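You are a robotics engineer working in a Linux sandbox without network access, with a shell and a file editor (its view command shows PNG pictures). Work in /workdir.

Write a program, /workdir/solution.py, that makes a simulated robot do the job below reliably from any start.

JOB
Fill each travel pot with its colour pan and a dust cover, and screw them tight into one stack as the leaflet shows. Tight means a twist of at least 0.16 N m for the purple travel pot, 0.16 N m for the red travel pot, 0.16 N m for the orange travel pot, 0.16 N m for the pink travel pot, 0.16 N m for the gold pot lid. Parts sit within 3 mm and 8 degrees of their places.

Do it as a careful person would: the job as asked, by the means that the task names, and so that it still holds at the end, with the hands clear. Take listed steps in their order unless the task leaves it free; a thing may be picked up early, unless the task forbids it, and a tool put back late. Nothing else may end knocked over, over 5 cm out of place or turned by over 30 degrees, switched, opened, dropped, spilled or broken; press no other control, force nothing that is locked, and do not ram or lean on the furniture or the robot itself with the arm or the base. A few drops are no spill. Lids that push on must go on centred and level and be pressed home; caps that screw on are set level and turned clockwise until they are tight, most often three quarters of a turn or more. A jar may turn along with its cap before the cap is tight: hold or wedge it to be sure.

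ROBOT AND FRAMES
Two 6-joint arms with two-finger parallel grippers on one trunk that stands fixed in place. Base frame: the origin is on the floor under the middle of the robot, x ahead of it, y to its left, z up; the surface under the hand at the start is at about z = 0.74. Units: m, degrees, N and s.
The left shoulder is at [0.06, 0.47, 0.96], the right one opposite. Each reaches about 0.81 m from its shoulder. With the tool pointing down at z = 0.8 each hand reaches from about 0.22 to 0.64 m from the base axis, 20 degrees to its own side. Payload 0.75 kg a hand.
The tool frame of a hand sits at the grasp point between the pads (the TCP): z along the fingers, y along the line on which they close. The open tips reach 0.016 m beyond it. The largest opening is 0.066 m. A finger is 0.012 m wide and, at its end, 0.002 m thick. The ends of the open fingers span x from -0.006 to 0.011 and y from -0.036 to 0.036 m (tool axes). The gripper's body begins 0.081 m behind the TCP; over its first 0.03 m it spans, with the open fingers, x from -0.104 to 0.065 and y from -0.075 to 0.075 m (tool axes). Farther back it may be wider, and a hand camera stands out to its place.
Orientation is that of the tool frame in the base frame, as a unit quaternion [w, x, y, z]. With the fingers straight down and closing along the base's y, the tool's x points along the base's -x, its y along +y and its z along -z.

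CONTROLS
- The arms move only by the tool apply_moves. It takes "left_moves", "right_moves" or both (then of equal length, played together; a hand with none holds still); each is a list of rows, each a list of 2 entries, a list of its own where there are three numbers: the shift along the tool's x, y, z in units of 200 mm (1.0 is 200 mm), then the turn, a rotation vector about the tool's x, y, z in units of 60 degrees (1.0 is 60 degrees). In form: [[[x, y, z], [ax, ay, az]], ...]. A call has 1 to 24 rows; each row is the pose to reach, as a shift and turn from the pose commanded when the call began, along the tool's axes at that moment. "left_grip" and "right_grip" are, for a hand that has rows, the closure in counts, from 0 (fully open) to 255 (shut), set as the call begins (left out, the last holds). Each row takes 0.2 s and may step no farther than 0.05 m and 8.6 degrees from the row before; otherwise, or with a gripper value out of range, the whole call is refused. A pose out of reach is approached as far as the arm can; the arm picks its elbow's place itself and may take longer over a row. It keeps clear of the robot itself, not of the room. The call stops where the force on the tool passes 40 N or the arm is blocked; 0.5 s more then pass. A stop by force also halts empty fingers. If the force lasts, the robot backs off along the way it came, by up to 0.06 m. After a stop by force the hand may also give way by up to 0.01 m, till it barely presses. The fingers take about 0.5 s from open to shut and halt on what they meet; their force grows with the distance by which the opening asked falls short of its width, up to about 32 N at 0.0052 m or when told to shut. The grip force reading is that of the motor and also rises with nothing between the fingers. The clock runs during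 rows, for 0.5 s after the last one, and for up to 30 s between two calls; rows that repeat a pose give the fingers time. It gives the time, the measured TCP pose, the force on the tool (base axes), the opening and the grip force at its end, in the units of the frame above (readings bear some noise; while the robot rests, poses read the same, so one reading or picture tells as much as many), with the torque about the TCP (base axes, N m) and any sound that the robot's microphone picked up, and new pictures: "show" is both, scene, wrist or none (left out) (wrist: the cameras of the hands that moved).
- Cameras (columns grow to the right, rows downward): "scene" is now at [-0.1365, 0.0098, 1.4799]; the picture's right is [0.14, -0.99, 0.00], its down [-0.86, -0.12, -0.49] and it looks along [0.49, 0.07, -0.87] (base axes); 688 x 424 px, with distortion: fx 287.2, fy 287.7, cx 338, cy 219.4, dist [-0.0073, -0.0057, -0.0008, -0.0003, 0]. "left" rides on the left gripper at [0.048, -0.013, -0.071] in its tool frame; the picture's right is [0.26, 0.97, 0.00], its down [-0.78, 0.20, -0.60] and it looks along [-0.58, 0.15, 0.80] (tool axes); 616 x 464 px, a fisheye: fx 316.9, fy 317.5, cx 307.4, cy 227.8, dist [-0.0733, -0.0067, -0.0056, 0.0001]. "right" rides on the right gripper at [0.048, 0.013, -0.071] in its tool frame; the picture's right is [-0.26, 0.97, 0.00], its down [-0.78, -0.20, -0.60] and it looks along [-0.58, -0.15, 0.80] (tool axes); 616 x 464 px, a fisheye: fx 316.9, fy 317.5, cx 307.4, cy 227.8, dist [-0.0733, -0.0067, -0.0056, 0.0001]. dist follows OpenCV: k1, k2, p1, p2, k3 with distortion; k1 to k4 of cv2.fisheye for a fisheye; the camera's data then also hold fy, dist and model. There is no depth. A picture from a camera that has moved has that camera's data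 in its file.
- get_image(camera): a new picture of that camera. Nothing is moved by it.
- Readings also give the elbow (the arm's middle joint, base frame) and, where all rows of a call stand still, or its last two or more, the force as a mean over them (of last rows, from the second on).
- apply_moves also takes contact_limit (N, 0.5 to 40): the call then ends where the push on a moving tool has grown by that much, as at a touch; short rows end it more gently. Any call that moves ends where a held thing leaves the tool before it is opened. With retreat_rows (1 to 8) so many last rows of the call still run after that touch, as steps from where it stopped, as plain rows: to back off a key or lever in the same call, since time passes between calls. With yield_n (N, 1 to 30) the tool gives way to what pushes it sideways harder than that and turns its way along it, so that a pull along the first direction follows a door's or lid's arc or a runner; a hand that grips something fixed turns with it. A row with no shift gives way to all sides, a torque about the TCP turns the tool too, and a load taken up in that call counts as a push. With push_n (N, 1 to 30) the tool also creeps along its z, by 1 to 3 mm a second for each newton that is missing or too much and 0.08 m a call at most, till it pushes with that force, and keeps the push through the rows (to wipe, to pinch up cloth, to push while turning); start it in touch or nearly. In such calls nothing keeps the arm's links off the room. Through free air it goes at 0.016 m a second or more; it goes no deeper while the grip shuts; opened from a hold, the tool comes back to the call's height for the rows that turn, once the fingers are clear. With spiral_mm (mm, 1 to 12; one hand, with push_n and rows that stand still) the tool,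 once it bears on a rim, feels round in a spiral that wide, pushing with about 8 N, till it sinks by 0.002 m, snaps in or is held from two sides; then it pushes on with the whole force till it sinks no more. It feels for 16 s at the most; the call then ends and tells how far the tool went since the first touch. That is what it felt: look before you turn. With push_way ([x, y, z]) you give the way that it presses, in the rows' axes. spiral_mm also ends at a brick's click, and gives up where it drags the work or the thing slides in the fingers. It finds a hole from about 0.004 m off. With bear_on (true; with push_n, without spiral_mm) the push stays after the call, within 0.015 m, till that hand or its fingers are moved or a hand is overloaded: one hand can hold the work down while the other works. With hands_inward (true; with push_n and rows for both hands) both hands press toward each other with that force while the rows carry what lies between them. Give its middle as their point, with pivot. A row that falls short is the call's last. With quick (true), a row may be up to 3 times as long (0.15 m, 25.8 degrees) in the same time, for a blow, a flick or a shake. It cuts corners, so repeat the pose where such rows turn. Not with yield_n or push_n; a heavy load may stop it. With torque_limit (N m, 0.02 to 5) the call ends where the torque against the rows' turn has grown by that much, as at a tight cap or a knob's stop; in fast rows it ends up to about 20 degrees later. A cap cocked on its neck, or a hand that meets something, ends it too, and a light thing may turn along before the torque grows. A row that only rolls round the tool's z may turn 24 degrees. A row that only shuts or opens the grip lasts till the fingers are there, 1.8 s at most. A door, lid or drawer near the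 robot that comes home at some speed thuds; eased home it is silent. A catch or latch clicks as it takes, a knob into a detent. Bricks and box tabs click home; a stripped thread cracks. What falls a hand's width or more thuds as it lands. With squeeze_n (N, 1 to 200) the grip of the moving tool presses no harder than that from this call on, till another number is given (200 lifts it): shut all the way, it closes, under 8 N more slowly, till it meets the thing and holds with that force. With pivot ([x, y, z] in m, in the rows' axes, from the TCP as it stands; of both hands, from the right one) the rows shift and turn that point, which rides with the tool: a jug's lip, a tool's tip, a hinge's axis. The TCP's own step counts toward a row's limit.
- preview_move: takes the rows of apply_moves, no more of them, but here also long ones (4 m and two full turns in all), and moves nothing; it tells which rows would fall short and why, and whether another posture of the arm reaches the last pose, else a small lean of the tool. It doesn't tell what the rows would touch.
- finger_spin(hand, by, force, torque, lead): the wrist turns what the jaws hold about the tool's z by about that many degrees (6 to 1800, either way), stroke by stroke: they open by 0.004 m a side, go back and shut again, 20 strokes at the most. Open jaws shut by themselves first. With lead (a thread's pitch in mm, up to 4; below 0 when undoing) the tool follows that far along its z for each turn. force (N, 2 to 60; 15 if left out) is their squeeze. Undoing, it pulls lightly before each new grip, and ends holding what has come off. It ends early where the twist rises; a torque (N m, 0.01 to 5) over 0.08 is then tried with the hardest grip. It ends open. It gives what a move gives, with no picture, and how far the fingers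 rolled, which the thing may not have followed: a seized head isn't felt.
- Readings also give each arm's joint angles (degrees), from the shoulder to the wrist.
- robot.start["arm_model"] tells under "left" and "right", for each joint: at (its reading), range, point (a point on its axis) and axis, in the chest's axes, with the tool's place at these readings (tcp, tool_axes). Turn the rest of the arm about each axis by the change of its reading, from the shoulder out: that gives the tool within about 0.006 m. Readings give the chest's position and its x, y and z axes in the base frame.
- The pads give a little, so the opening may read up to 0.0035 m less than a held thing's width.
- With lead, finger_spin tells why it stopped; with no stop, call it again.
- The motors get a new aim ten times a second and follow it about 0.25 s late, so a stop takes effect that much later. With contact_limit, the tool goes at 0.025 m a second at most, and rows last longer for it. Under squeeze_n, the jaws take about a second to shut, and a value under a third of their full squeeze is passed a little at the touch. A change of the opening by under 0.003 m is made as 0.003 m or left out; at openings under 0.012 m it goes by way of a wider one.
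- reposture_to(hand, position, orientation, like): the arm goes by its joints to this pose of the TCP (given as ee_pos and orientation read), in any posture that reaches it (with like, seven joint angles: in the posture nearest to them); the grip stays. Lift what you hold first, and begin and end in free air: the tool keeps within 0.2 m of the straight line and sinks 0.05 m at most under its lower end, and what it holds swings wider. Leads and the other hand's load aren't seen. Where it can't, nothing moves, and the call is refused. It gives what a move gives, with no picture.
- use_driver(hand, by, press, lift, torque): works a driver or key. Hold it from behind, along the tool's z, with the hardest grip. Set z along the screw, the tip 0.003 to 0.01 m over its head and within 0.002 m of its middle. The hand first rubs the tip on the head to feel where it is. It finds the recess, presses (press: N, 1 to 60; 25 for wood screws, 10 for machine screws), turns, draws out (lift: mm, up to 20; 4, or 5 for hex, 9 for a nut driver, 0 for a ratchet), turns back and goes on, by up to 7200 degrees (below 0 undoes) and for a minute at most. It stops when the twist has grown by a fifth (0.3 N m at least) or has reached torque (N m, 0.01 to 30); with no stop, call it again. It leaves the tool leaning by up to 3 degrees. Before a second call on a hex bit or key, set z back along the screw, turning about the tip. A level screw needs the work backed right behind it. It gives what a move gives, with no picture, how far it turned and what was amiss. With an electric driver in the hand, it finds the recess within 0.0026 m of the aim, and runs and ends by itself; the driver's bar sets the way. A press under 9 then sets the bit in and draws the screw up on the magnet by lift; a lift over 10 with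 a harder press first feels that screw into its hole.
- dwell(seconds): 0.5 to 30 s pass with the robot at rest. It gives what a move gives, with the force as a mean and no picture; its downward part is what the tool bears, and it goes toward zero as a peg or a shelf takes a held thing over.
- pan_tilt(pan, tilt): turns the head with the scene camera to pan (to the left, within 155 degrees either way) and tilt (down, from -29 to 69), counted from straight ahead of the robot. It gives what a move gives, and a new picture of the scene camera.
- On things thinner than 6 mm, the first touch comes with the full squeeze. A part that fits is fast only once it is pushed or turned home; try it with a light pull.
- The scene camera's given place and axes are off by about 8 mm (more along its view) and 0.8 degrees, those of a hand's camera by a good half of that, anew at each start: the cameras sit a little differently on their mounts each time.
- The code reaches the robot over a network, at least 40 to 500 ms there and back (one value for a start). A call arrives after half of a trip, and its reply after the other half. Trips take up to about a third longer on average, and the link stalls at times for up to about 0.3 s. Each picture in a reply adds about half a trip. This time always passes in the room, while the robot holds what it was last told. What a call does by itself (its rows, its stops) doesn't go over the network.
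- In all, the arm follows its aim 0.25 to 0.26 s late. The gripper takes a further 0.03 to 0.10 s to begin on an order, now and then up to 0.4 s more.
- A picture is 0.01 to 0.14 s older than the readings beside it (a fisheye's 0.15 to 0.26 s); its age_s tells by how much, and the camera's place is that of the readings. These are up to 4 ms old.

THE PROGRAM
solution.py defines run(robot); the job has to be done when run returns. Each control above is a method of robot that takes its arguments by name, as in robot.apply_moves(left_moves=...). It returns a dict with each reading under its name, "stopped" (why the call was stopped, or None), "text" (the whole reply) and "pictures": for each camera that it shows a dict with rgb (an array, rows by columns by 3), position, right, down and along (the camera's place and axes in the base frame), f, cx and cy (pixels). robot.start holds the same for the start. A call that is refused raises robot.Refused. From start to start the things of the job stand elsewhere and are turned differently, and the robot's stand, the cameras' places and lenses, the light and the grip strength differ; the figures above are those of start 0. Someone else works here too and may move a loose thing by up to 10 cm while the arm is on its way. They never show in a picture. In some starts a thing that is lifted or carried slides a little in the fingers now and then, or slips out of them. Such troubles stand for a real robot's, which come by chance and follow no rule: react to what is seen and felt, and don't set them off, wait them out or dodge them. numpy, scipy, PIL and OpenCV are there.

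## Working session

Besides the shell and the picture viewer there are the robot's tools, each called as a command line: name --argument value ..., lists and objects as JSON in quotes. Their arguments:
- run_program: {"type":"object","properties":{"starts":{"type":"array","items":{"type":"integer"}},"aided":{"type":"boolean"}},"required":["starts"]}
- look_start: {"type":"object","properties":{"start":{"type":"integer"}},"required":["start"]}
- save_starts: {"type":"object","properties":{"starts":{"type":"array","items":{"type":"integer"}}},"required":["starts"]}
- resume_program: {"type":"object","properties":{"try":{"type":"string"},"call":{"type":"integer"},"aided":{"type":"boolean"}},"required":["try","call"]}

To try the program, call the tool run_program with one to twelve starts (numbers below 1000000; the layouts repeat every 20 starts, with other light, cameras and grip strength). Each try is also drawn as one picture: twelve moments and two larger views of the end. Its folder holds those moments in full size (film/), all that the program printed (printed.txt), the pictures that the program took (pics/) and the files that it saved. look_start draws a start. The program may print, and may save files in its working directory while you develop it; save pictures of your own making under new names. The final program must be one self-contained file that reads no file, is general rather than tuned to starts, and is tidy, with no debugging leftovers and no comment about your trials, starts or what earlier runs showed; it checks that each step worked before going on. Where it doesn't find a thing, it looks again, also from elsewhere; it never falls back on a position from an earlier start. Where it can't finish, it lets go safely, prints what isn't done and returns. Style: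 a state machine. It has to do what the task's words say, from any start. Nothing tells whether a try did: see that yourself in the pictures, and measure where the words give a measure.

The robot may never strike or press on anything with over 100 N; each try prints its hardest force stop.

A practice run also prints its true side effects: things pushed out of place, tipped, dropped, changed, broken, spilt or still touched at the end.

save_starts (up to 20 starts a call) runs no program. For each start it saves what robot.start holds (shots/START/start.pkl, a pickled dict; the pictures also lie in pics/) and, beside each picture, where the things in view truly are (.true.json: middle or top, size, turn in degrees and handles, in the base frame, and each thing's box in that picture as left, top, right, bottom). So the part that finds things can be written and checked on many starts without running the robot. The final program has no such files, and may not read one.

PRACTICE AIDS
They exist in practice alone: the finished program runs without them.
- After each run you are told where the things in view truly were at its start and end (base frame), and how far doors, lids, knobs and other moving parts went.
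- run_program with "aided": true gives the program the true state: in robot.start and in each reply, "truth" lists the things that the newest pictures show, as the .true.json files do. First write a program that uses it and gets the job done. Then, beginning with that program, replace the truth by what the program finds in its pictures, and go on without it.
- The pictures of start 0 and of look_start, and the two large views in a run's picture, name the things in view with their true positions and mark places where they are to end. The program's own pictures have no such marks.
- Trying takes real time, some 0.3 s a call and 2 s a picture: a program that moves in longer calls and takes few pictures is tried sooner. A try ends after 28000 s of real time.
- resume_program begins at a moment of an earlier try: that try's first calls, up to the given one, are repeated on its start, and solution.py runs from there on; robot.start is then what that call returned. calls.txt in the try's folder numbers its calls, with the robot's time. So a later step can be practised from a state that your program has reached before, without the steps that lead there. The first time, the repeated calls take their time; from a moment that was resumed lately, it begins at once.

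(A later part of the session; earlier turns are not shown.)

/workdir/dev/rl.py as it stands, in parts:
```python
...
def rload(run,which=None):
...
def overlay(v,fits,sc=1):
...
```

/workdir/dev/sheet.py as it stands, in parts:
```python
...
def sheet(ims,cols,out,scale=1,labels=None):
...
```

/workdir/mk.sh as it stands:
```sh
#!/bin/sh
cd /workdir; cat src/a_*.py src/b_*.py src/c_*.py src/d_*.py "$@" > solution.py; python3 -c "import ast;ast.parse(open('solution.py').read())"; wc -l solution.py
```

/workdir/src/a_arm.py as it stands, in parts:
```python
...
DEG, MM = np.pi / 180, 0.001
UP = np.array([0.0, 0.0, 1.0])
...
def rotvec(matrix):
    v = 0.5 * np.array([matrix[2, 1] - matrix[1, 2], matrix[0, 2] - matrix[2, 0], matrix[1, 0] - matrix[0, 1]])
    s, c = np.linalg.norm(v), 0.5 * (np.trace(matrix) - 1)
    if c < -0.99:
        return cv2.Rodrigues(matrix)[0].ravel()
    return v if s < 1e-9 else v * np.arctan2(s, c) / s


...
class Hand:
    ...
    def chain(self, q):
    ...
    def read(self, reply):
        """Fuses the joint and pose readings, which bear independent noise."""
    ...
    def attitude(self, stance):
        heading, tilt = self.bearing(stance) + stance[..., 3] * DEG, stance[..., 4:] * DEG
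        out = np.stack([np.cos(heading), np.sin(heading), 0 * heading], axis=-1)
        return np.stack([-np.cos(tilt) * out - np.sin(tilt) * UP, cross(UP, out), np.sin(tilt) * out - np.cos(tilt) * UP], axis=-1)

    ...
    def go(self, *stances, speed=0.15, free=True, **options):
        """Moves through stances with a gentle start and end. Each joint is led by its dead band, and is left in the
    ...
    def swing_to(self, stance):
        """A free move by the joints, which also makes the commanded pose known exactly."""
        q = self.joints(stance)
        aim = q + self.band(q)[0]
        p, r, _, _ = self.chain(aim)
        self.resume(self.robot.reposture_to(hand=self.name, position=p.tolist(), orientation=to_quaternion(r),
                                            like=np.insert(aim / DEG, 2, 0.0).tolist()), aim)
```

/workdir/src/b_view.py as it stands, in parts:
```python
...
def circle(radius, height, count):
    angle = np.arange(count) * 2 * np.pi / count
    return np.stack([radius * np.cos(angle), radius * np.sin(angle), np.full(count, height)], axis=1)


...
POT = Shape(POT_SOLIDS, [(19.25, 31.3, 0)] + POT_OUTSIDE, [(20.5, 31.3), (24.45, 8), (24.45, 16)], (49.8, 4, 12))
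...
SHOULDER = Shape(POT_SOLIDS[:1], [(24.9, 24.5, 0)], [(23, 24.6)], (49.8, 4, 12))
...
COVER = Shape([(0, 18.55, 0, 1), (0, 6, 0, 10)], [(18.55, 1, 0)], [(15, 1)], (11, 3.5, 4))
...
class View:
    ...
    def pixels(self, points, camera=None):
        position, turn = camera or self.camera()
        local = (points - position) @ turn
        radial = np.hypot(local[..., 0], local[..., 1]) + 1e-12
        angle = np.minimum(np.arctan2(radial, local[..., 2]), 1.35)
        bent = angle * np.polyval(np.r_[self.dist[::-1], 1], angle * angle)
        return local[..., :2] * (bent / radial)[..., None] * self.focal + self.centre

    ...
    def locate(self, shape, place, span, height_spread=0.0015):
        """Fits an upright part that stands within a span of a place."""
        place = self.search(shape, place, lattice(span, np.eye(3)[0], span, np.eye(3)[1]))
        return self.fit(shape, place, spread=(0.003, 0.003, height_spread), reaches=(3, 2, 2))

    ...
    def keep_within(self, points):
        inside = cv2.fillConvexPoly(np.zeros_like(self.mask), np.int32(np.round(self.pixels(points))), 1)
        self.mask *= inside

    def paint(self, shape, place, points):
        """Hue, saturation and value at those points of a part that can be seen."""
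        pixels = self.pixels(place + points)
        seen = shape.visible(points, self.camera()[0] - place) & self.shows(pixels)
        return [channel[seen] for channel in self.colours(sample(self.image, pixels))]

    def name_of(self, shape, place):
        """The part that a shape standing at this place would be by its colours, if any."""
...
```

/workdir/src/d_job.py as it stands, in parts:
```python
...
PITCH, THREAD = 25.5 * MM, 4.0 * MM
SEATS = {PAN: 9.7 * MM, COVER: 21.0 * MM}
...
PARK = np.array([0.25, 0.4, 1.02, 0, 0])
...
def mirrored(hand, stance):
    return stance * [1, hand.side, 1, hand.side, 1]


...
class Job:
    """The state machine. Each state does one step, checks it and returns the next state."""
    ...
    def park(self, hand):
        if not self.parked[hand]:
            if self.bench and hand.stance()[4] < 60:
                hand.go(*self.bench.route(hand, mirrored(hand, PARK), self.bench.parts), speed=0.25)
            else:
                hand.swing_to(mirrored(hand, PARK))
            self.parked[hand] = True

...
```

```bash
cd /workdir && sed -n '/CHOOSE_SITE/,$p' runs/020_start1/trace.txt | cut -c1-200
```

```text
CHOOSE_SITE 0  real 67
site [ 0.34 -0.11  0.74] right
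CLEAR_SITE 0  real 67
FETCH 0  real 67
PICK 0 right purple pot real 67
  #16 58.4 r st [ 479.29 -152.    808.2     0.16    0.16] w 66.0 F [2.4, 1.2, -1.4] M [-0.03, -0.08, 0.03]  
     miss [ 1.11 -0.53  0.2   0.16  0.16] lag [ 0.02  0.02  0.01  0.21  0.11 -0.04]
   view 12 right black pot [ 333 -113  756] t0 y122
   find_part: support 0.94 [ 478.71 -151.6   740.46] moved [ 0.53 -0.13  0.46]
  #17 60.5 r st [ 478.07 -152.04  758.53    0.09   -0.22] w 66.0 F [-4.2, -3.0, -1.5] M [0.16, -0.18, -0.02]  
     miss [-0.65 -0.44 -1.94  0.09 -0.22] lag [-0.04 -0.18 -0.01  0.06 -0.    0.02]
  #18 61.9 r st [ 478.22 -151.88  759.09   -0.2    -0.15] w 66.0 F [5.5, 2.6, -2.9] M [-0.12, 0.27, -0.04]  
     miss [-0.49 -0.28 -1.37 -0.2  -0.15] lag [-0.01 -0.14 -0.01  0.06  0.01 -0.25]
  #19 63.4 r st [ 478.6  -151.19  760.02   -0.18    0.05] w 66.0 F [-1.6, -2.1, -0.5] M [0.12, -0.24, -0.01]  
     miss [-0.12  0.41 -0.44 -0.18  0.05] lag [-0.03 -0.04  0.   -0.04  0.1  -0.14]
  #20 64.9 r st [ 478.69 -152.23  760.24   -0.1    -0.12] w 49.0 F [-4.1, -2.4, 0.1] M [0.13, -0.24, 0.02]  
  #21 66.8 r st [ 479.46 -150.64  785.11    0.03    0.3 ] w 49.0 F [5.7, 5.3, -2.5] M [-0.02, 0.04, -0.02]  
     miss [ 0.74  0.96 -0.35  0.03  0.3 ] lag [-0.04 -0.05  0.04 -0.03  0.27  0.08]
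SET_ON 0  real 87
  #22 71.6 r st [ 385.81 -136.3   811.14   82.35    0.31] w 49.0 F [8.7, 9.3, -2.9] M [-0.12, 0.19, -0.06]  
  #23 76.0 r st [ 310.67 -124.41  814.17  150.41   -0.28] w 49.0 F [-2.5, -3.1, -2.0] M [0.16, -0.2, 0.04]  
     miss [ 1.32 -0.45  1.1   0.41 -0.28] lag [ 0.1   0.17 -0.07  0.15  0.13  0.23]
   view 13 right black pot [ 333 -113  756] t0 y122
   held: support 0.99 foot [-0.22 -0.04 19.55] d [ 0.22 -0.04 -0.23] axis [ 0.28 -0.05] was [ 0.12 -0.16]
   find_top: support 1.00 [ 337.28 -111.1   740.51] moved [0.6  0.48 0.51]
  #24 78.1 r st [ 335.44 -112.22  793.68  149.69   -0.03] w 49.0 F [-3.2, -4.6, -1.6] M [0.16, -0.24, 0.04]  
     miss [-1.97 -1.13 -0.67 -0.31  0.25] lag [-0.08  0.08 -0.3  -0.05 -0.03 -0.22]
  #25 79.5 r st [ 336.21 -112.23  793.94  150.11   -0.19] w 49.0 F [-2.3, -2.3, -2.0] M [0.17, -0.2, 0.08]  
     miss [-1.21 -1.14 -0.42  0.11  0.1 ] lag [-0.06  0.12 -0.33  0.07  0.09  0.04]
  #26 80.9 r st [ 336.13 -112.05  794.1   149.91   -0.14] w 49.0 F [-2.0, -1.7, -1.9] M [0.06, -0.18, 0.07]  
     miss [-1.28 -0.96 -0.25 -0.09  0.14] lag [-0.08  0.1  -0.26  0.06 -0.04 -0.16]
  #27 82.3 r st [ 336.43 -111.69  794.26  150.1    -0.25] w 49.0 F [-2.4, -2.8, -2.2] M [0.15, -0.21, 0.03]  
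     miss [-0.99 -0.61 -0.1   0.1   0.03] lag [-0.07  0.11 -0.25  0.06  0.06  0.04]
  #28 83.7 r st [ 336.28 -111.58  794.55  150.01   -0.19] w 49.0 F [-1.5, -2.5, -0.5] M [0.06, -0.13, 0.08]  
     miss [-1.14 -0.49  0.19  0.01  0.1 ] lag [-0.06  0.13 -0.21 -0.03 -0.02  0.04]
  #29 85.1 r st [ 337.32 -112.07  793.81  150.19   -0.27] w 49.0 F [-1.8, -2.7, -2.0] M [0.19, -0.23, 0.03]  
     miss [-0.1  -0.99 -0.54  0.19  0.02] lag [ 0.01  0.01 -0.16  0.16  0.07  0.04]
  #30 86.7 r st [ 337.73 -111.44  790.29  149.9    -0.35] w 49.0 F [-1.2, -2.0, -1.4] M [0.18, -0.17, 0.05]  
     miss [ 0.32 -0.35  0.74 -0.1  -0.07] lag [-0.01  0.1  -0.02  0.16 -0.08 -0.25]
  #31 87.7 r st [ 337.83 -111.52  789.89  150.01   -0.37] w 49.0 F [-4.1, -5.0, 11.2] M [0.37, 0.01, -0.02]  
  #32 91.4 r st [ 336.84 -112.92  787.49 -149.49    0.37] w 49.0 F [0.1, -1.1, 6.9] M [0.04, 0.04, 0.05]  
     roll 300 lag 0.57
  #33 92.4 r st [ 336.69 -112.82  787.48 -149.6     0.33] w 49.0 F [0.7, 1.4, -0.8] M [0.03, -0.11, 0.06]  
HOLD 0  real 124
  #34 96.1 l st [297.98 -31.42 874.36   0.04  90.  ] w 66.0 F [-1.2, 4.2, 4.9] M [0.15, 0.06, -0.03]  
  #35 98.4 r st [ 335.78 -114.97  857.35 -149.49    0.54] w 48.8 F [-2.4, -3.3, -3.4] M [0.18, -0.05, -0.01]  
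     miss [-0.92 -2.14 -0.12  0.1   0.21] lag [ 0.07  0.22 -0.41 -0.01 -0.05  0.1 ]
  #36 100.8 l st [ 331.82 -110.96  819.72   -0.15   89.69] w 66.0 F [-1.7, 2.2, 0.4] M [0.15, 0.06, 0.06]  
     miss [-1.69 -0.12 -0.09 -0.15 -0.31] lag [-0.1   0.19 -0.22  0.26 -0.22  0.01]
  #37 102.2 l st [ 332.71 -111.58  819.46   -0.03   89.97] w 66.0 F [0.4, -0.8, -3.2] M [0.0, 0.04, 0.04]  
     miss [-0.81 -0.74 -0.35 -0.03 -0.03] lag [-0.08 -0.07  0.12  0.05 -0.07 -0.  ]
  #38 103.7 l st [ 334.97 -110.6   819.86    0.03   89.99] w 47.8 F [0.3, 1.7, 0.1] M [-0.08, -0.08, -0.09]  
TIGHTEN 0  real 140
  #39 104.7 r st [ 335.7  -114.36  858.73 -149.52    0.51] w 66.0 F [-3.0, -3.4, -2.4] M [0.14, -0.22, 0.04]  
  #40 108.3 r st [ 336.78 -113.03  859.1   149.57    0.01] w 66.0 F [1.9, 1.7, 0.3] M [-0.16, 0.21, -0.05]  
     roll -300 lag -0.36
  #41 109.8 r st [ 337.24 -113.52  859.23  149.9     0.01] w 48.6 F [0.5, 0.6, -0.5] M [-0.16, 0.04, 0.0]  
  #42 110.8 r st [ 337.83 -114.23  859.27  130.26   -0.13] w 48.6 F [-1.2, -3.4, -1.4] M [0.19, -0.15, 0.0]  
     roll 20 lag 0.15
  #43 111.8 r st [ 337.94 -114.75  859.09  110.45   -0.27] w 48.6 F [-2.2, -4.3, -0.2] M [0.23, -0.19, 0.04]  
     roll 20 lag 0.25
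  #44 112.8 r st [ 338.7  -115.01  859.19   90.51   -0.45] w 48.6 F [1.1, 0.3, 0.5] M [-0.11, -0.14, 0.09]  
     roll 20 lag 0.25
  #45 113.9 r st [ 338.49 -115.3   859.16   70.81   -0.51] w 48.6 F [-2.1, -2.1, 1.2] M [0.01, -0.29, 0.1]  
     roll 20 lag 0.55
  #46 114.9 r st [ 338.63 -115.13  859.05   50.72   -0.46] w 48.6 F [0.6, -1.2, -0.6] M [-0.07, -0.25, 0.09]  
     roll 20 lag 0.45
  #47 115.9 r st [ 338.69 -115.06  859.08   30.63   -0.37] w 48.6 F [0.3, -0.7, -0.5] M [-0.04, -0.27, 0.1]  
     roll 20 lag 0.36
  #48 116.9 r st [ 338.06 -114.88  859.1    10.67   -0.3 ] w 48.6 F [-0.6, -0.5, 0.3] M [-0.05, -0.21, 0.09]  
     roll 20 lag 0.45
  #49 117.9 r st [ 337.88 -114.72  859.22   -9.43   -0.14] w 48.6 F [-0.5, -1.2, -0.8] M [-0.06, -0.28, 0.07]  
     roll 20 lag 0.36
  #50 118.9 r st [ 337.33 -114.32  859.15  -29.64    0.02] w 48.6 F [-0.7, -1.4, -0.6] M [0.05, -0.15, 0.05]  
     roll 20 lag 0.15
  #51 119.9 r st [ 336.63 -114.06  859.03  -49.35    0.15] w 48.6 F [-0.6, -1.2, 0.3] M [-0.04, -0.19, 0.1]  
     roll 20 lag 0.45
  #52 120.9 r st [ 336.57 -113.65  859.01  -69.62    0.28] w 48.6 F [1.4, 2.2, 0.3] M [-0.27, 0.1, 0.05]  
     roll 20 lag 0.25
  #53 122.0 r st [ 335.96 -113.53  858.92  -88.21    0.27] w 48.6 F [-1.9, -2.4, -0.4] M [0.06, 0.01, 0.25]  
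     roll 20 lag 1.75
  #54 123.0 r st [ 335.8  -113.65  858.97  -92.62    0.29] w 48.6 F [-1.4, -2.7, 0.1] M [0.04, -0.07, 0.4]  
     roll 5 lag 2.35
  #55 124.1 r st [ 335.59 -113.5   858.97  -98.09    0.35] w 48.6 F [-0.6, -2.1, 0.1] M [0.08, 0.14, 0.27]  
     roll 5 lag 1.86
  #56 125.1 r st [ 334.8  -113.    858.94 -101.02    0.35] w 48.6 F [-2.4, -2.3, -0.1] M [-0.01, -0.05, 0.62]  
     roll 5 lag 3.94
  #57 126.1 r st [ 335.   -113.15  858.94 -101.03    0.34] w 48.6 F [-1.3, -0.9, -0.4] M [-0.17, -0.02, 0.08]  
     roll -4 lag 0.00
SET_DOWN 0  real 178
  #58 126.9 l st [ 335.3  -111.26  821.5    -0.08   90.12] w 65.6 F [0.9, -0.6, -0.9] M [0.04, -0.01, -0.04]  
  #59 129.3 l st [298.48 -34.77 869.68  -0.02  90.23] w 65.6 F [1.3, -1.8, -3.4] M [-0.12, -0.07, 0.06]  
     miss [-0.09 -0.98 -0.19 -0.05  0.24] lag [-0.03 -0.19  0.21  0.08  0.2  -0.09]
  #60 131.5 r st [ 336.8  -111.07  786.74 -100.87   -0.23] w 48.6 F [-0.1, 1.3, 0.4] M [-0.09, -0.05, 0.04]  
     miss [-0.43 -0.09  1.18  0.16  0.06] lag [-0.06  0.18 -0.06  0.07 -0.14  0.09]
  #61 132.6 r st [ 336.58 -110.89  787.06 -100.86   -0.3 ] w 65.6 F [1.0, 1.6, -1.5] M [-0.08, -0.01, 0.05]  
  #62 134.4 r st [ 336.1  -111.46  821.74 -100.83   -0.42] w 65.6 F [-0.6, 1.0, -1.9] M [-0.06, -0.05, 0.03]  
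     miss [-0.48 -0.57 -0.32  0.03 -0.11] lag [ 0.04  0.12 -0.3  -0.09  0.26  0.12]
INSPECT 0  real 189
  #63 138.1 l st [ 252.84  398.1  1020.88   -0.08    0.3 ] w 65.6 F [5.1, -2.6, 1.4] M [-0.01, -0.21, 0.01]  
  #64 140.1 r st [ 353.75 -135.82  841.48 -104.86   -0.12] w 65.6 F [3.4, 4.5, -0.9] M [-0.14, 0.26, -0.03]  
     miss [-0.14  0.27  0.68  0.14 -0.12] lag [-0.    0.15 -0.13 -0.08  0.17  0.19]
   view 14 right black pot [ 334 -115  756] t0 y112 | purple pot [ 334 -115  781] t0 y-131
   find_top: support 0.95 [ 337.58 -112.53  765.41] moved [ 0.3  -1.43 -0.09]
FETCH 1  real 196
STAGE 1 purple pan real 196
PICK 1 left purple pan real 196
  #65 145.7 r st [ 249.88 -400.95 1019.35    0.21   -0.4 ] w 65.6 F [1.2, 1.0, 0.6] M [-0.15, 0.14, 0.02]  
     miss [-0.12 -0.95 -0.65  0.21 -0.4 ] lag [ 0.15 -0.18  0.01  0.09 -0.18  0.11]
  #66 148.9 l st [460.67 186.4  895.34   0.03  19.7 ] w 65.6 F [-6.2, 4.2, 0.5] M [0.11, 0.16, -0.01]  
  #67 151.9 l st [603.9   40.53 811.29  -0.06  33.17] w 65.6 F [-0.6, -0.4, 0.6] M [0.13, 0.06, -0.01]  
     miss [ 0.02 -2.2   2.69 -0.06  0.17] lag [-0.08 -0.09  0.59 -0.24 -0.34  0.19]
   view 15 left black pot [ 334 -115  756] t0 y112 | purple pot [ 334 -115  781] t0 y-131
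   find_part: support 1.00 [610.5   39.01 741.  ] moved [1.48 0.31 1.  ]
  #68 154.0 l st [605.32  43.71 761.27   0.24  32.88] w 51.6 F [7.9, -7.2, -2.6] M [0.19, 0.11, -0.01]  
     miss [-0.03  0.67 -0.33  0.24 -0.12] lag [ 0.01  0.02 -0.06  0.18 -0.07 -0.41]
  #69 155.5 l st [605.23  43.27 761.32   0.09  32.95] w 34.4 F [7.5, -5.8, -0.7] M [0.11, 0.01, -0.05]  
  #70 157.3 l st [604.31  43.44 783.01   0.1   32.92] w 34.4 F [9.0, -6.5, -3.7] M [0.11, 0.04, -0.02]  
     miss [-1.04  0.41 -3.58  0.1  -0.08] lag [-0.04 -0.06 -0.46  0.14  0.47 -0.2 ]
PUT 1 left real 213
  #71 160.6 l st [413.57 -18.18 785.82  30.02  32.86] w 34.4 F [3.2, -6.0, -3.3] M [0.2, -0.02, 0.05]  
     miss [-0.24 -0.94  0.49  0.02 -0.09] lag [-0.01 -0.02  0.17 -0.33 -0.04  0.3 ]
   view 16 left black pot [ 334 -115  756] t0 y112 | purple pot [ 334 -115  781] t0 y-131
   held: support 1.00 foot [ 5.73 -0.1  19.78] d [ 0.37 -0.1  -0.97] axis [-30.87   0.55] was [-31.17   0.05]
  #72 162.5 l st [413.7  -17.67 760.48  29.92  32.55] w 34.4 F [-0.4, -2.0, -1.8] M [0.17, 0.03, 0.1]  
     miss [-1.01 -0.12  0.73 -0.08 -0.04] lag [-0.07  0.15 -0.18 -0.08  0.02  0.15]
  #73 163.5 l st [413.33 -17.82 760.4   30.12  32.44] w 51.6 F [0.6, 1.4, -1.5] M [-0.05, -0.07, -0.05]  
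  #74 165.5 l st [413.24 -16.88 807.86  30.32  32.36] w 51.6 F [-2.8, 4.6, -1.4] M [-0.19, 0.03, -0.06]  
     miss [-1.47  0.66  0.12  0.32 -0.24] lag [-0.09  0.11 -0.14 -0.12 -0.27 -0.14]
FETCH 1  real 223
PICK 1 right purple pan real 223
  #75 170.7 l st [ 250.85  400.42 1019.42   -0.      0.02] w 51.6 F [-0.2, 0.3, -2.2] M [-0.14, -0.19, 0.01]  
     miss [ 0.85  0.42 -0.58 -0.    0.02] lag [-0.08 -0.12 -0.02  0.25  0.15 -0.28]
  #76 175.5 r st [420.53 -21.37 810.03 -69.72   0.06] w 65.6 F [-7.1, -9.5, -0.8] M [0.15, -0.23, -0.02]  
     miss [ 0.53 -1.37  1.03  0.28  0.06] lag [ 0.07  0.13 -0.09  0.12 -0.18  0.19]
   view 17 right black pot [ 334 -115  756] t0 y112 | purple pot [ 334 -115  781] t0 y-131
   find_part: support 1.00 [418.48 -21.9  740.38] moved [-1.52 -1.9   0.38]
  #77 177.6 r st [418.81 -21.52 762.59 -70.08   0.05] w 51.6 F [1.1, 1.6, -1.7] M [0.04, -0.14, 0.04]  
     miss [ 0.33  0.37  1.21 -0.08  0.05] lag [-0.02  0.09  0.03 -0.   -0.01 -0.09]
  #78 179.0 r st [417.8  -22.91 760.   -70.07  -0.02] w 51.6 F [4.3, 5.1, -0.6] M [-0.03, 0.14, -0.03]  
     miss [-0.68 -1.01 -1.37 -0.07 -0.02] lag [ 0.    0.1  -0.49  0.01  0.28 -0.09]
  #79 180.5 r st [418.41 -22.37 761.05 -70.11   0.04] w 51.6 F [2.5, 4.2, -0.6] M [-0.1, 0.16, -0.05]  
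     miss [-0.07 -0.47 -0.33 -0.11  0.04] lag [-0.02 -0.1   0.12  0.09 -0.21 -0.18]
  #80 182.0 r st [418.39 -22.22 761.22 -70.17  -0.04] w 34.4 F [2.9, 4.1, -0.3] M [-0.08, 0.21, -0.04]  
  #81 183.8 r st [418.17 -22.01 787.23 -69.82  -0.06] w 34.4 F [4.2, 5.3, -0.6] M [-0.15, 0.21, -0.03]  
     miss [-0.31 -0.12  0.85  0.18 -0.06] lag [ 0.    0.17 -0.21 -0.08  0.05  0.22]
FILL 1  real 241
  #82 186.4 r st [ 365.11 -125.22  839.69  -74.75   -0.02] w 34.4 F [2.8, 2.1, -2.1] M [0.02, -0.09, 0.07]  
     miss [ 0.66  0.66  0.05  0.25 -0.02] lag [ 0.03 -0.03  0.07 -0.07  0.13  0.28]
   view 18 right black pot [ 334 -115  756] t0 y112 | purple pot [ 334 -115  781] t0 y-131 | purple pan [ 361 -127  825] t0 y-8
   held: support 1.00 foot [-0.27 -0.14 20.51] d [-0.28 -0.14 -0.34] axis [-0.07  0.01] was [ 0.04 -0.15]
   find_top: support 1.00 [ 337.79 -112.5   765.29] moved [ 0.21  0.03 -0.21]
  #83 188.6 r st [ 336.5  -111.63  820.48  -75.      0.14] w 34.4 F [0.8, 0.3, -1.2] M [-0.19, 0.08, 0.01]  
     miss [-1.06  0.63  0.37  0.    0.07] lag [-0.18 -0.02  0.11  0.13 -0.22 -0.12]
  #84 190.0 r st [ 336.6  -112.7   820.06  -74.89    0.11] w 34.4 F [-4.1, -3.9, -2.3] M [0.17, -0.22, 0.08]  
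     miss [-0.96 -0.45 -0.05  0.11  0.04] lag [-0.11  0.01  0.    0.13 -0.27 -0.01]
  #85 191.4 r st [ 337.38 -111.38  820.19  -74.89    0.05] w 34.4 F [1.0, 2.0, -1.2] M [-0.1, -0.03, 0.02]  
     miss [-0.19  0.88  0.09  0.11 -0.02] lag [-0.06  0.01  0.01 -0.08  0.14  0.2 ]
  #86 192.8 r st [ 337.54 -112.44  820.27  -75.      0.16] w 34.4 F [-0.4, -1.9, -0.9] M [-0.02, -0.07, -0.02]  
     miss [-0.02 -0.18  0.17 -0.    0.08] lag [-0.03  0.01 -0.01  0.12 -0.07 -0.12]
  #87 194.4 r st [ 337.27 -112.55  813.7   -74.98    0.09] w 34.4 F [2.7, 3.1, -1.2] M [-0.16, 0.01, 0.06]  
     miss [-0.29 -0.29  0.1   0.02  0.02] lag [-0.02  0.05 -0.08  0.03 -0.   -0.01]
  #88 195.4 r st [ 337.11 -112.39  813.72  -74.97    0.02] w 44.4 F [1.5, 2.8, -1.2] M [-0.13, -0.04, 0.02]  
  #89 197.3 r st [ 336.28 -113.51  834.82  -74.68   -0.  ] w 44.4 F [-2.3, -2.9, -1.8] M [0.14, -0.18, 0.09]  
     miss [-1.29 -1.25 -0.28  0.32 -0.08] lag [ 0.01  0.18 -0.43 -0.05  0.11  0.36]
INSPECT 1  real 257
  #90 199.1 r st [ 364.56 -127.97  840.16  -75.29   -0.01] w 66.0 F [-1.9, -2.1, -2.0] M [0.15, 0.01, -0.06]  
     miss [-0.09 -2.12 -0.64 -0.29 -0.01] lag [ 0.11 -0.02 -0.1   0.09 -0.24 -0.35]
   view 19 right black pot [ 334 -115  756] t0 y112 | purple pan [ 333 -114  781] t0 y-5 | purple pot [ 334 -115  781] t0 y-131
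   find_top: support 0.95 [ 337.67 -112.43  765.52] moved [-0.11  0.07  0.02]
   filling: support 1.00 [-1.18  0.27 10.  ]
FETCH 2  real 260
PICK 2 right cover real 260
  #91 203.4 r st [ 349.11 -254.54  808.     -0.06    0.01] w 66.0 F [0.7, 0.3, -0.6] M [0.0, 0.07, -0.05]  
     miss [ 1.34 -0.16  0.5  -0.06  0.01] lag [ 0.11 -0.05  0.21  0.07 -0.15 -0.12]
   view 20 right black pot [ 334 -115  756] t0 y112 | purple pan [ 333 -114  781] t0 y-5 | purple pot [ 334 -115  781] t0 y-131
   find_part: support 1.00 [ 348.52 -255.02  740.78] moved [ 0.75 -0.65  0.78]
  #92 205.5 r st [ 349.44 -253.97  759.13   -0.16    0.13] w 27.0 F [1.8, 2.4, -2.3] M [0.01, 0.08, -0.07]  
     miss [ 0.92  1.05 -1.15 -0.16  0.13] lag [-0.03 -0.25  0.19 -0.02  0.18 -0.12]
  #93 206.9 r st [ 348.5  -254.64  759.34   -0.16   -0.16] w 27.0 F [3.5, 2.3, -2.4] M [-0.15, 0.27, -0.04]  
     miss [-0.02  0.38 -0.94 -0.16 -0.16] lag [-0.04 -0.23  0.18 -0.   -0.1  -0.13]
  #94 207.9 r st [ 348.51 -254.63  759.39   -0.16   -0.15] w 10.4 F [-0.6, -0.4, 0.2] M [0.09, 0.01, -0.06]  
  #95 209.7 r st [ 347.94 -255.27  784.15   -0.06   -0.2 ] w 10.4 F [-0.4, -0.4, -3.8] M [0.2, -0.2, -0.06]  
     miss [-0.58 -0.24 -1.13 -0.06 -0.2 ] lag [-0.04 -0.16  0.    0.09 -0.02 -0.14]
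FILL 2  real 272
  #96 212.8 r st [356.98 -88.87 838.36  -0.06   0.22] w 10.4 F [5.5, 6.1, 0.4] M [-0.18, 0.18, -0.02]  
     miss [ 0.91 -0.13  0.95 -0.06  0.22] lag [ 0.12  0.12 -0.04 -0.12  0.12  0.06]
   view 21 right purple pan [ 333 -114  781] t0 y-5 | purple pot [ 334 -115  781] t0 y-131 | cover [353 -91 824] t0 y31
   held: support 0.80 foot [ 0.35  0.02 18.2 ] d [ 0.17  0.02 -0.41] axis [ 0.23 -0.27] was [0.15 0.01]
   find_top: support 0.84 [ 338.05 -112.69  765.65] moved [ 0.37 -0.26  0.15]
  #97 215.0 r st [ 337.8  -114.37  818.24    0.33   -0.46] w 10.4 F [-1.2, -1.5, -0.5] M [-0.09, -0.03, 0.06]  
     miss [-0.53 -2.    0.09  0.33 -0.23] lag [ 0.07  0.16 -0.28  0.08 -0.08  0.26]
  #98 216.4 r st [ 338.44 -113.65  817.69    0.31   -0.22] w 10.4 F [-3.1, -3.2, -1.9] M [0.15, -0.24, 0.04]  
     miss [ 0.11 -1.28 -0.46  0.31  0.02] lag [ 0.08  0.11 -0.3   0.08  0.21  0.23]
  #99 217.8 r st [ 337.46 -113.33  818.03    0.3    -0.34] w 10.4 F [2.1, 3.0, -0.8] M [-0.26, 0.06, 0.05]  
     miss [-0.87 -0.96 -0.12  0.3  -0.11] lag [-0.04  0.13 -0.27  0.06  0.03  0.24]
  #100 219.2 r st [ 337.47 -112.95  818.17    0.11   -0.31] w 10.4 F [-0.9, -0.5, -1.0] M [0.0, -0.05, 0.05]  
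     miss [-0.85 -0.58  0.02  0.11 -0.08] lag [-0.03  0.11 -0.2  -0.02  0.01  0.14]
  #101 220.6 r st [ 338.26 -113.22  817.97    0.21   -0.24] w 10.4 F [2.0, 3.2, -1.5] M [-0.21, 0.1, 0.04]  
     miss [-0.07 -0.85 -0.18  0.21 -0.  ] lag [-0.01  0.09 -0.21  0.18  0.1   0.04]
  #102 222.0 r st [ 338.09 -113.03  817.99   -0.06   -0.23] w 10.4 F [1.7, 2.3, -0.2] M [-0.11, 0.04, 0.03]  
     miss [-0.23 -0.66 -0.16 -0.06  0.01] lag [-0.    0.09 -0.2   0.1   0.12 -0.15]
  #103 223.6 r st [ 338.24 -112.19  808.57    0.01   -0.12] w 10.4 F [2.1, 3.7, 0.3] M [-0.21, 0.07, 0.04]  
     miss [-0.09  0.18  0.72  0.01  0.11] lag [-0.04  0.11 -0.07  0.07  0.05 -0.05]
  #104 225.8 r st [ 338.32 -111.81  808.53    0.11   -0.02] w 19.2 F [1.8, 2.5, 1.0] M [-0.24, 0.12, 0.02]  
  #105 227.8 r st [ 337.71 -113.24  831.91    0.02   -0.39] w 19.2 F [-0.9, -1.6, -0.3] M [0.02, -0.14, 0.05]  
     miss [-0.61 -0.87 -1.24  0.02 -0.16] lag [-0.02 -0.04 -0.18  0.08  0.08 -0.06]
INSPECT 2  real 295
  #106 229.6 r st [355.95 -89.29 839.45   0.03  -0.25] w 66.0 F [-0.2, -0.3, -3.0] M [0.12, -0.16, -0.01]  
     miss [-0.52 -0.28 -1.35  0.03 -0.25] lag [-0.03 -0.16  0.03 -0.02 -0.09  0.03]
   view 22 right purple pan [ 333 -114  781] t0 y-5 | purple pot [ 334 -115  781] t0 y-131 | cover [ 334 -115  791] t0 y31
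   find_top: support 0.92 [ 337.75 -112.67  765.67] moved [-0.3   0.02  0.17]
TROUBLE the cover is not seated
RECOVER 2  real 298
```

```bash
cd /workdir && cat dev/rl.py; ls runs | tail -5; sed -n '/CHOOSE_SITE/,$p' runs/020_start6/trace.txt | cut -c1-170 | tail -32; sed -n '/SET_ON/,$p' runs/020_start8/trace.txt | cut -c1-220 | tail -22
```

```text
exec(open('dev/off.py').read()); exec(open('src/d_job.py').read())
def rload(run,which=None):
    path=glob.glob(f'runs/{run}*/log.pkl')[0]
    D=pickle.load(open(path,'rb')); r=Rb(); r.start=dict(D['start']); r.start['pictures']={v['hand']:v['pic'] for v in D['log'] if v['tag']=='start'}
    H={n:Hand(r,n) for n in('left','right')}; V={}
    last={v['hand']:v['error'] for v in D['log']}
    for n,h in H.items(): h.error=last[n].copy()
    for k,v in enumerate(D['log']):
        if which is not None and not (k in which if not callable(which) else which(k,v)): continue
        h=H[v['hand']]; h.q=v['q']; h.width=v['width']; pic=dict(v['pic']); pic['rgb']=cv2.imdecode(pic['rgb'],1); h.reply=dict(pictures={h.name:pic}); V[k]=View(h); V[k].log=v; V[k].tag=v['tag']; V[k].rgb=pic['rgb']
    return H,V
def overlay(v,fits,sc=1):
    im=cv2.cvtColor(v.rgb,cv2.COLOR_RGB2BGR)
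    im=cv2.resize(im,None,fx=sc,fy=sc,interpolation=cv2.INTER_CUBIC)
    for f in fits:
        if f is None: continue
        T=upright(f.axis)
        P=f.shape.outline(T.T@(v.camera()[0]-f.place),int(30*sc))@T.T+f.place
        px=v.pixels(P); uv=(px+0.5)*sc-0.5
        for u,sh in zip(uv,v.shows(px)): cv2.circle(im,tuple(np.round(u*16).astype(int).tolist()),12,(0,255,0) if sh else (255,100,0),-1,cv2.LINE_AA,4)
        cv2.putText(im,'%s %.2f'%(f.name or '',f.support),tuple((uv.min(0)-[0,4]).astype(int).tolist()),0,0.45,(255,0,0),1,cv2.LINE_AA)
    return im
if __name__=='__main__' and len(sys.argv)>3 and sys.argv[1]=='show':
    ks=list(map(int,sys.argv[3:])); H,V=rload(sys.argv[2],ks)
    sheet([overlay(V[k],V[k].detect()) for k in ks],min(3,len(ks)),'view/a.png',1,[f'{k} {V[k].tag}' for k in ks])
019_start1
020_start1
020_start2
020_start6
020_start8
FETCH 0  real 93
PICK 0 left purple pot real 93
  #28 84.0 l st [406.35 144.94 808.46   0.     0.15] w 65.8 F [-1.8, 1.7, -1.6] M [-0.29, -0.16, -0.03]  
     miss [0.99 0.01 0.46 0.   0.15] lag [ 0.05  0.01  0.07  0.06  0.05 -0.08]
   view 14 left black pot [353  52 756] t0 y29
   find_part: support 0.97 [405.06 145.47 740.69] moved [-0.3   0.54  0.69]
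  #29 86.2 l st [405.14 145.58 759.72   0.01  -0.03] w 65.8 F [3.5, -3.1, -0.9] M [0.25, 0.15, -0.06]  
     miss [ 0.08  0.11 -0.96  0.01 -0.03] lag [-0.01 -0.11  0.02  0.05  0.07 -0.05]
  #30 87.8 l st [405.14 145.64 759.92   0.11  -0.01] w 48.5 F [3.5, -3.3, -0.1] M [0.18, 0.17, 0.01]  
  #31 89.9 l st [404.56 146.   785.83   0.     0.01] w 48.5 F [0.1, 0.2, -2.8] M [-0.22, -0.13, 0.02]  
     miss [-0.5   0.53  0.14  0.    0.01] lag [ 0.02  0.12 -0.23 -0.05  0.09  0.04]
SET_ON 0  real 103
  #32 94.0 l st [375.98 106.35 803.54  89.89  -0.1 ] w 48.5 F [-1.7, 0.1, -4.9] M [-0.21, -0.13, -0.02]  
  #33 97.8 l st [356.17  80.38 812.51 150.1    0.05] w 48.5 F [1.5, -2.6, -2.5] M [0.07, -0.02, -0.02]  
     miss [-0.01  0.62 -0.02  0.1   0.05] lag [ 0.05  0.03 -0.07 -0.03 -0.05 -0.06]
   view 15 left black pot [353  52 756] t0 y29
   held: support 0.99 foot [ 0.14 -0.04 19.36] d [ 0.2  -0.04  0.13] axis [0.28 0.12] was [0.01 0.04]
   find_top: support 0.98 [359.01  52.74 740.21] moved [-0.99  2.74  0.21]
  #34 100.0 l st [356.65  55.47 791.85 150.16   0.22] w 48.5 F [-2.2, 3.8, -1.4] M [-0.09, -0.03, 0.01]  
     miss [-2.3   2.5  -2.02  0.16  0.5 ] lag [-0.02  0.02 -0.43 -0.06 -0.13 -0.1 ]
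  #35 101.7 l st [358.19  54.42 793.33 150.19   0.05] w 48.5 F [-1.9, 3.1, -1.9] M [-0.18, -0.22, -0.02]  
     miss [-0.76  1.45 -0.54  0.19  0.33] lag [-0.02  0.04 -0.19  0.13 -0.16 -0.3 ]
  #36 103.3 l st [359.26  52.7  794.42 150.1   -0.32] w 48.5 F [0.6, -0.7, -0.7] M [0.03, -0.06, -0.03]  
     miss [ 0.31 -0.27  0.55  0.1  -0.04] lag [-0.01  0.05  0.02  0.13  0.04 -0.2 ]
  #37 105.2 l st [359.57  53.59 790.61 149.97  -0.32] w 48.5 F [0.8, -1.3, -0.6] M [0.16, 0.19, 0.03]  
     miss [ 0.62  0.62  1.54 -0.03 -0.04] lag [ 0.07  0.22 -0.1   0.05 -0.06 -0.  ]
  #38 106.2 l st [359.4   54.02 789.24 149.9   -0.26] w 48.5 F [1.9, -1.5, 8.3] M [0.26, 0.3, 0.02]  
  #39 109.9 l st [ 359.93   54.74  788.   -149.69   -0.05] w 48.5 F [-0.2, 0.4, 7.5] M [0.07, 0.17, 0.03]  
     roll 300 lag 0.42
  #40 111.0 l st [ 360.02   54.51  788.04 -149.71   -0.07] w 48.5 F [0.6, -0.9, -0.6] M [-0.09, -0.1, -0.03]  
HOLD 0  real 134
RECOVER 0  real 134
   find_top: support 1.00 [ 290.04 -220.63  739.51] moved [ 0.04 -0.63 -0.49]
  #44 117.4 r st [ 288.91 -222.27  793.04  149.91   -0.07] w 48.6 F [-2.6, -3.4, -1.0] M [0.15, -0.08, -0.06]  
     miss [-1.27 -1.64 -0.79 -0.09  0.27] lag [-0.02 -0.02 -0.19  0.13 -0.12 -0.21]
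  #45 118.9 r st [ 289.72 -219.96  793.5   150.29   -0.39] w 48.6 F [-0.5, -1.1, -1.5] M [0.12, -0.14, 0.08]  
     miss [-0.45  0.66 -0.33  0.29 -0.05] lag [-0.09 -0.02 -0.04 -0.07  0.16  0.33]
  #46 120.3 r st [ 290.69 -219.98  793.91  150.19   -0.5 ] w 48.6 F [1.4, 1.1, -0.9] M [-0.11, 0.16, -0.05]  
     miss [ 0.52  0.64  0.08  0.19 -0.16] lag [-0.01 -0.01  0.05  0.02  0.15  0.17]
  #47 121.8 r st [ 290.53 -220.73  793.9   150.02   -0.39] w 48.6 F [-2.4, -1.7, -1.7] M [0.16, -0.06, -0.03]  
     miss [ 0.36 -0.11  0.08  0.02 -0.06] lag [-0.01 -0.    0.05  0.2  -0.05 -0.23]
  #48 123.5 r st [ 291.15 -219.75  789.76  150.17   -0.47] w 48.6 F [0.5, 0.7, 0.8] M [-0.14, 0.03, 0.05]  
     miss [ 0.97  0.87  0.74  0.17 -0.13] lag [ 0.03  0.04  0.16 -0.11 -0.01  0.29]
  #49 124.6 r st [ 291.4  -219.32  789.54  150.19   -0.64] w 48.6 F [0.1, 0.7, 16.9] M [-0.21, 0.25, -0.09]  
  #50 128.2 r st [ 290.77 -220.07  787.01 -149.49   -0.  ] w 48.6 F [2.1, 0.1, 10.7] M [-0.16, 0.27, -0.01]  
     roll 300 lag 0.07
  #51 129.3 r st [ 290.81 -220.17  786.99 -149.52   -0.06] w 48.6 F [-1.0, -1.7, -0.5] M [0.07, -0.12, 0.06]  
HOLD 0  real 164
  #52 132.8 l st [ 262.19 -133.87  880.95   -0.05   90.09] w 66.1 F [-2.0, 6.6, 5.0] M [0.21, 0.08, 0.02]  
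  #53 135.1 r st [ 290.45 -220.98  861.67 -149.43   -0.13] w 48.6 F [-1.3, -1.7, -1.3] M [0.16, -0.05, 0.0]  
     miss [-0.36 -0.81 -1.31  0.08 -0.08] lag [ 0.13 -0.03 -0.28 -0.17  0.31  0.26]
  #54 136.4 l st [ 267.25 -153.93  849.54    0.16   89.73] w 66.1 F [-2.1, 8.1, 4.5] M [-0.18, -0.13, -0.08] ["left hand out of reach, approached as far as the arm can: row 3 (row 3: the arm would meet the robot's body; 
TROUBLE out of reach
RECOVER 0  real 174
```

```bash
cd /workdir && grep -h "out of reach" runs/020_start8/trace.txt | cut -c1-900; tail -5 runs/020_start6/calls.txt | cut -c1-600; tail -3 runs/020_start8/calls.txt | cut -c1-900; cat > dev/c1.py <<'EOF'
import sys
exec(open('dev/rl.py').read().split("if __name__")[0])
ims=[]
for run,k in (('020_start1',22),('020_start2',26)):
    H,V=rload(run,[k]); v=V[k]
    top=v.locate(SHOULDER,v.log['stack']+PITCH*UP,0.012,0.003)
    v.keep_within(top.place+circle(0.0185,POT.height,40))
    seat=top.place+SEATS[COVER]*UP
    f=v.locate(COVER,seat,0.002,0.003)
    print(f and (f.support,1000*(f.place-seat),v.name_of(COVER,f.place)))
    h,s,val=v.paint(COVER,seat,COVER.paint); print(len(h),np.median(h),np.median(s),np.median(val))
    im=overlay(v,[f],3); c=(v.pixels(seat[None])[0]*3).astype(int)
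    raw=overlay(v,[],3)
    ims+=[raw[max(c[1]-350,0):c[1]+350,c[0]-350:c[0]+350],im[max(c[1]-350,0):c[1]+350,c[0]-350:c[0]+350]]
sheet(ims,2,'view/a.png',1,['']*4)
EOF
python3 dev/c1.py
```

```text
  #54 136.4 l st [ 267.25 -153.93  849.54    0.16   89.73] w 66.1 F [-2.1, 8.1, 4.5] M [-0.18, -0.13, -0.08] ["left hand out of reach, approached as far as the arm can: row 3 (row 3: the arm would meet the robot's body; short by 0.021 m and 0.0 degrees)"] 
TROUBLE out of reach
36 103.3 s apply_moves
37 105.2 s apply_moves
38 106.2 s apply_moves
39 109.9 s apply_moves
40 111.0 s apply_moves
52 132.8 s reposture_to
53 135.1 s apply_moves
54 136.4 s apply_moves
(np.float64(0.9375), array([ 0.31, -0.1 , -0.03]), None)
32 26.874092 0.07537123 0.75308514
(np.float64(0.8714285714285714), array([0.1 , 0.74, 0.12]), None)
32 33.213806 0.049622275 0.7913826
```

View /workdir/view/a.png

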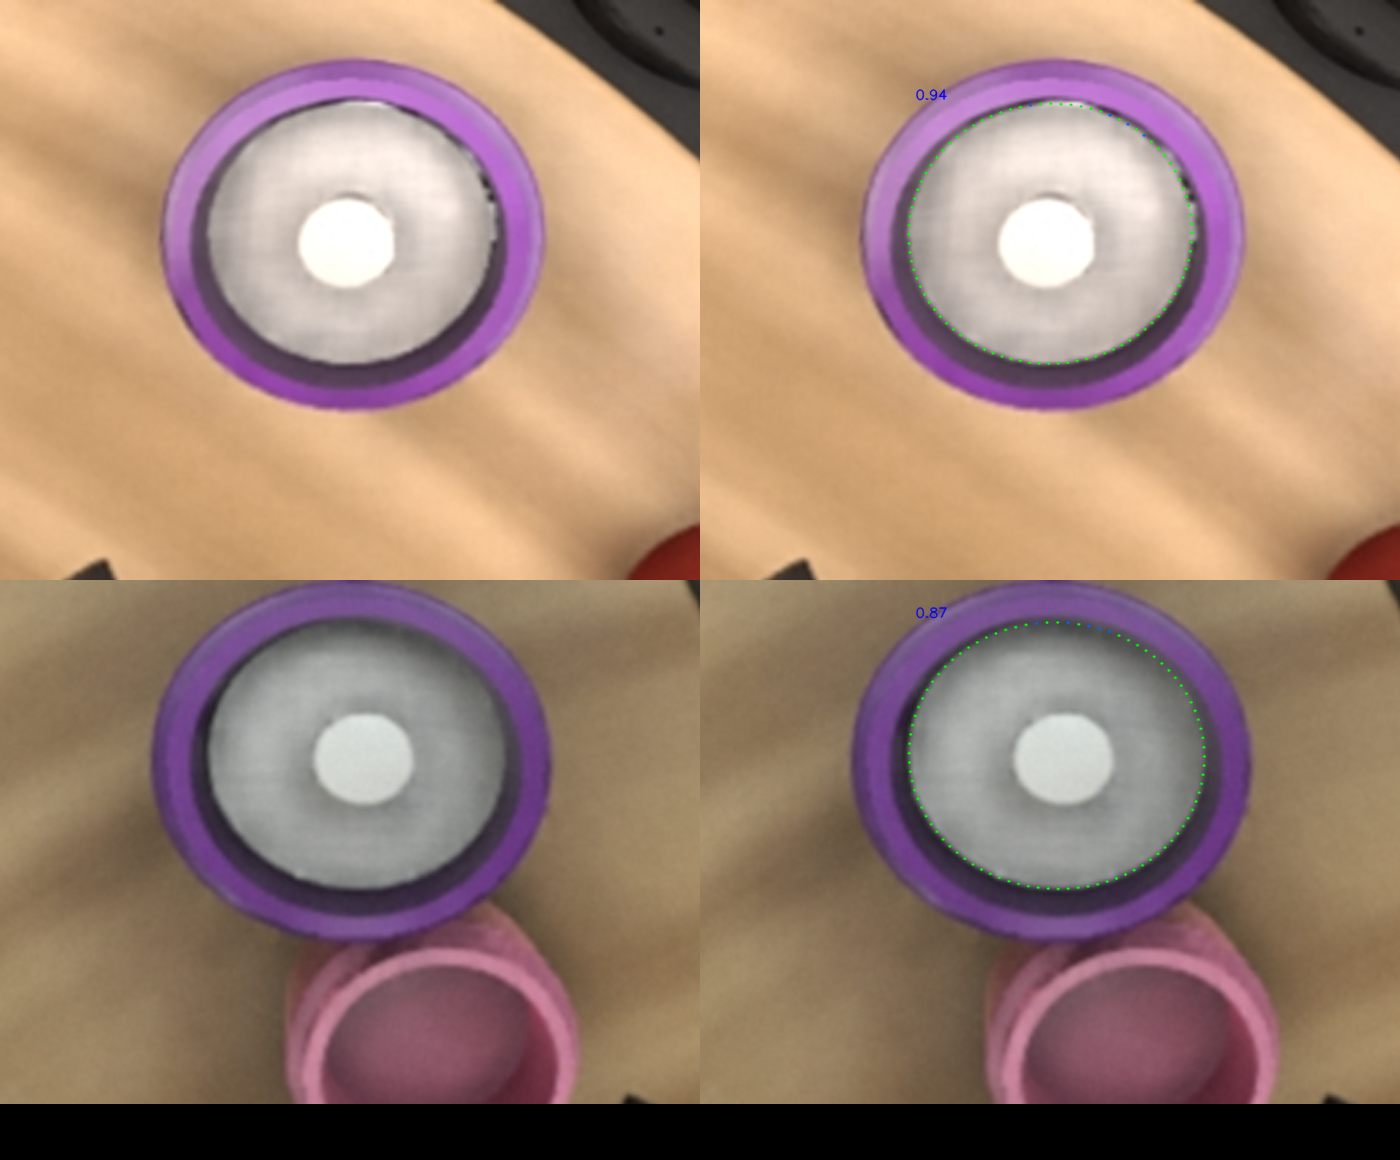

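```bash
cd /workdir && cat > dev/e_body.py <<'EOF'


import pickle, re
def run(robot):
    job=Job(robot); out=[]
    for h in job.hands: job.park(h)
    def prev(h,sts):
        p0,r0=h.chain(h.aim)[:2]
        rows=[[(r0.T@(s[:3]-p0)/0.2).tolist(),(rotvec(r0.T@h.attitude(s))/(60*DEG)).tolist()] for s in sts]
        try: t=robot.preview_move(**{h.name+'_moves':rows})['text']
        except robot.Refused as e: t='REF '+str(e)
        out.append((h.name,np.array(sts),t)); return t
    for h in job.hands:
        h.swing_to(mirrored(h,np.array([0.45,0.1,0.93,0,90.])))
        for z in (0.82,0.86):
          for y in np.arange(0.1,-0.31,-0.05):
            sts=[mirrored(h,np.array([x,y,z,0,90.])) for x in np.arange(0.44,0.235,-0.01)]
            t=prev(h,sts)
            if z==0.82 and abs(y+0.2)<0.01: print(t[:700])
        h.swing_to(mirrored(h,PARK))
        h.go(mirrored(h,np.array([0.36,0.2,0.92,0,0.])))
        for y in (0.35,0.25,0.15,0.05,-0.05):
            for sw in (-150,-120,-90,-45,0,45,90,120,150):
                sts=[mirrored(h,np.array([0.36,0.2,0.92,sw/2,0.]))]+[mirrored(h,np.array([x,y,0.76,sw,0.])) for x in np.arange(0.34,0.195,-0.01)]
                prev(h,sts)
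        h.go(mirrored(h,PARK))
    pickle.dump(out,open('prev.pkl','wb'))
EOF
./mk.sh dev/e_body.py
```

```text
1216 solution.py
```

run_program --starts '[1]' --aided true

```text
start 1: the program ran to its end; ended at 47 s after 136 calls; force stops 0; side effects: none; picture: runs/021_start1/film.png
truly, at the start (base frame, m): black balm pot middle [0.333, -0.113, 0.756], turned 122.0 degrees; purple colour pan middle [0.607, 0.036, 0.745], turned -15.0 degrees; dust cover middle [0.66, -0.095, 0.745], turned 35.0 degrees; red colour pan middle [0.345, 0.083, 0.745], turned -162.0 degrees; dust cover middle [0.568, -0.051, 0.745], turned -90.0 degrees; orange colour pan middle [0.552, -0.131, 0.745], turned -5.0 degrees; dust cover middle [0.376, -0.342, 0.745], turned -83.0 degrees; pink colour pan middle [0.454, -0.28, 0.745], turned 142.0 degrees; dust cover middle [0.344, -0.257, 0.745], turned 16.0 degrees; purple travel pot middle [0.475, -0.154, 0.756], turned -106.0 degrees; red travel pot middle [0.359, 0.001, 0.756], turned 175.0 degrees; orange travel pot middle [0.63, -0.19, 0.756], turned -85.0 degrees; pink travel pot middle [0.447, 0.068, 0.756], turned 173.0 degrees; gold pot lid middle [0.449, -0.073, 0.746], turned -124.0 degrees; micellar water bottle middle [0.378, -0.47, 0.791], turned -90.0 degrees; white bottle cap middle [0.448, -0.47, 0.749], turned -90.0 degrees
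truly, at the end (base frame, m): black balm pot middle [0.333, -0.113, 0.756], turned 122.0 degrees; purple colour pan middle [0.607, 0.036, 0.745], turned -15.0 degrees; dust cover middle [0.66, -0.095, 0.745], turned 35.0 degrees; red colour pan middle [0.345, 0.083, 0.745], turned -162.0 degrees; dust cover middle [0.568, -0.051, 0.745], turned -90.0 degrees; orange colour pan middle [0.552, -0.131, 0.745], turned -5.0 degrees; dust cover middle [0.376, -0.342, 0.745], turned -83.0 degrees; pink colour pan middle [0.454, -0.28, 0.745], turned 142.0 degrees; dust cover middle [0.344, -0.257, 0.745], turned 16.0 degrees; purple travel pot middle [0.475, -0.154, 0.756], turned -106.0 degrees; red travel pot middle [0.359, 0.001, 0.756], turned 175.0 degrees; orange travel pot middle [0.63, -0.19, 0.756], turned -85.0 degrees; pink travel pot middle [0.447, 0.068, 0.756], turned 173.0 degrees; gold pot lid middle [0.449, -0.073, 0.746], turned -124.0 degrees; micellar water bottle middle [0.378, -0.47, 0.791], turned -90.0 degrees; white bottle cap middle [0.448, -0.47, 0.749], turned -90.0 degrees
left hand would fall short: row 1, 2, 3, 4, 5, 6, 7, 18, 19, 20, 21 (row 1: joint 2 at its end (1 is at the shoulder); short by 0.034 m and 2.0 degrees; no clear posture reaches the last pose from here; it does with the tool turned by [0.0, 0.0, -30.0] degrees about the base axes)
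right hand would fall short: row 1, 2, 3, 4, 5, 6, 7, 18, 19, 20, 21 (row 1: joint 2 at its end (1 is at the shoulder); short by 0.032 m and 2.0 degrees; no clear posture reaches the last pose from here; it does with the tool turned by [0.0, 0.0, 30.0] degrees about the base axes)
```

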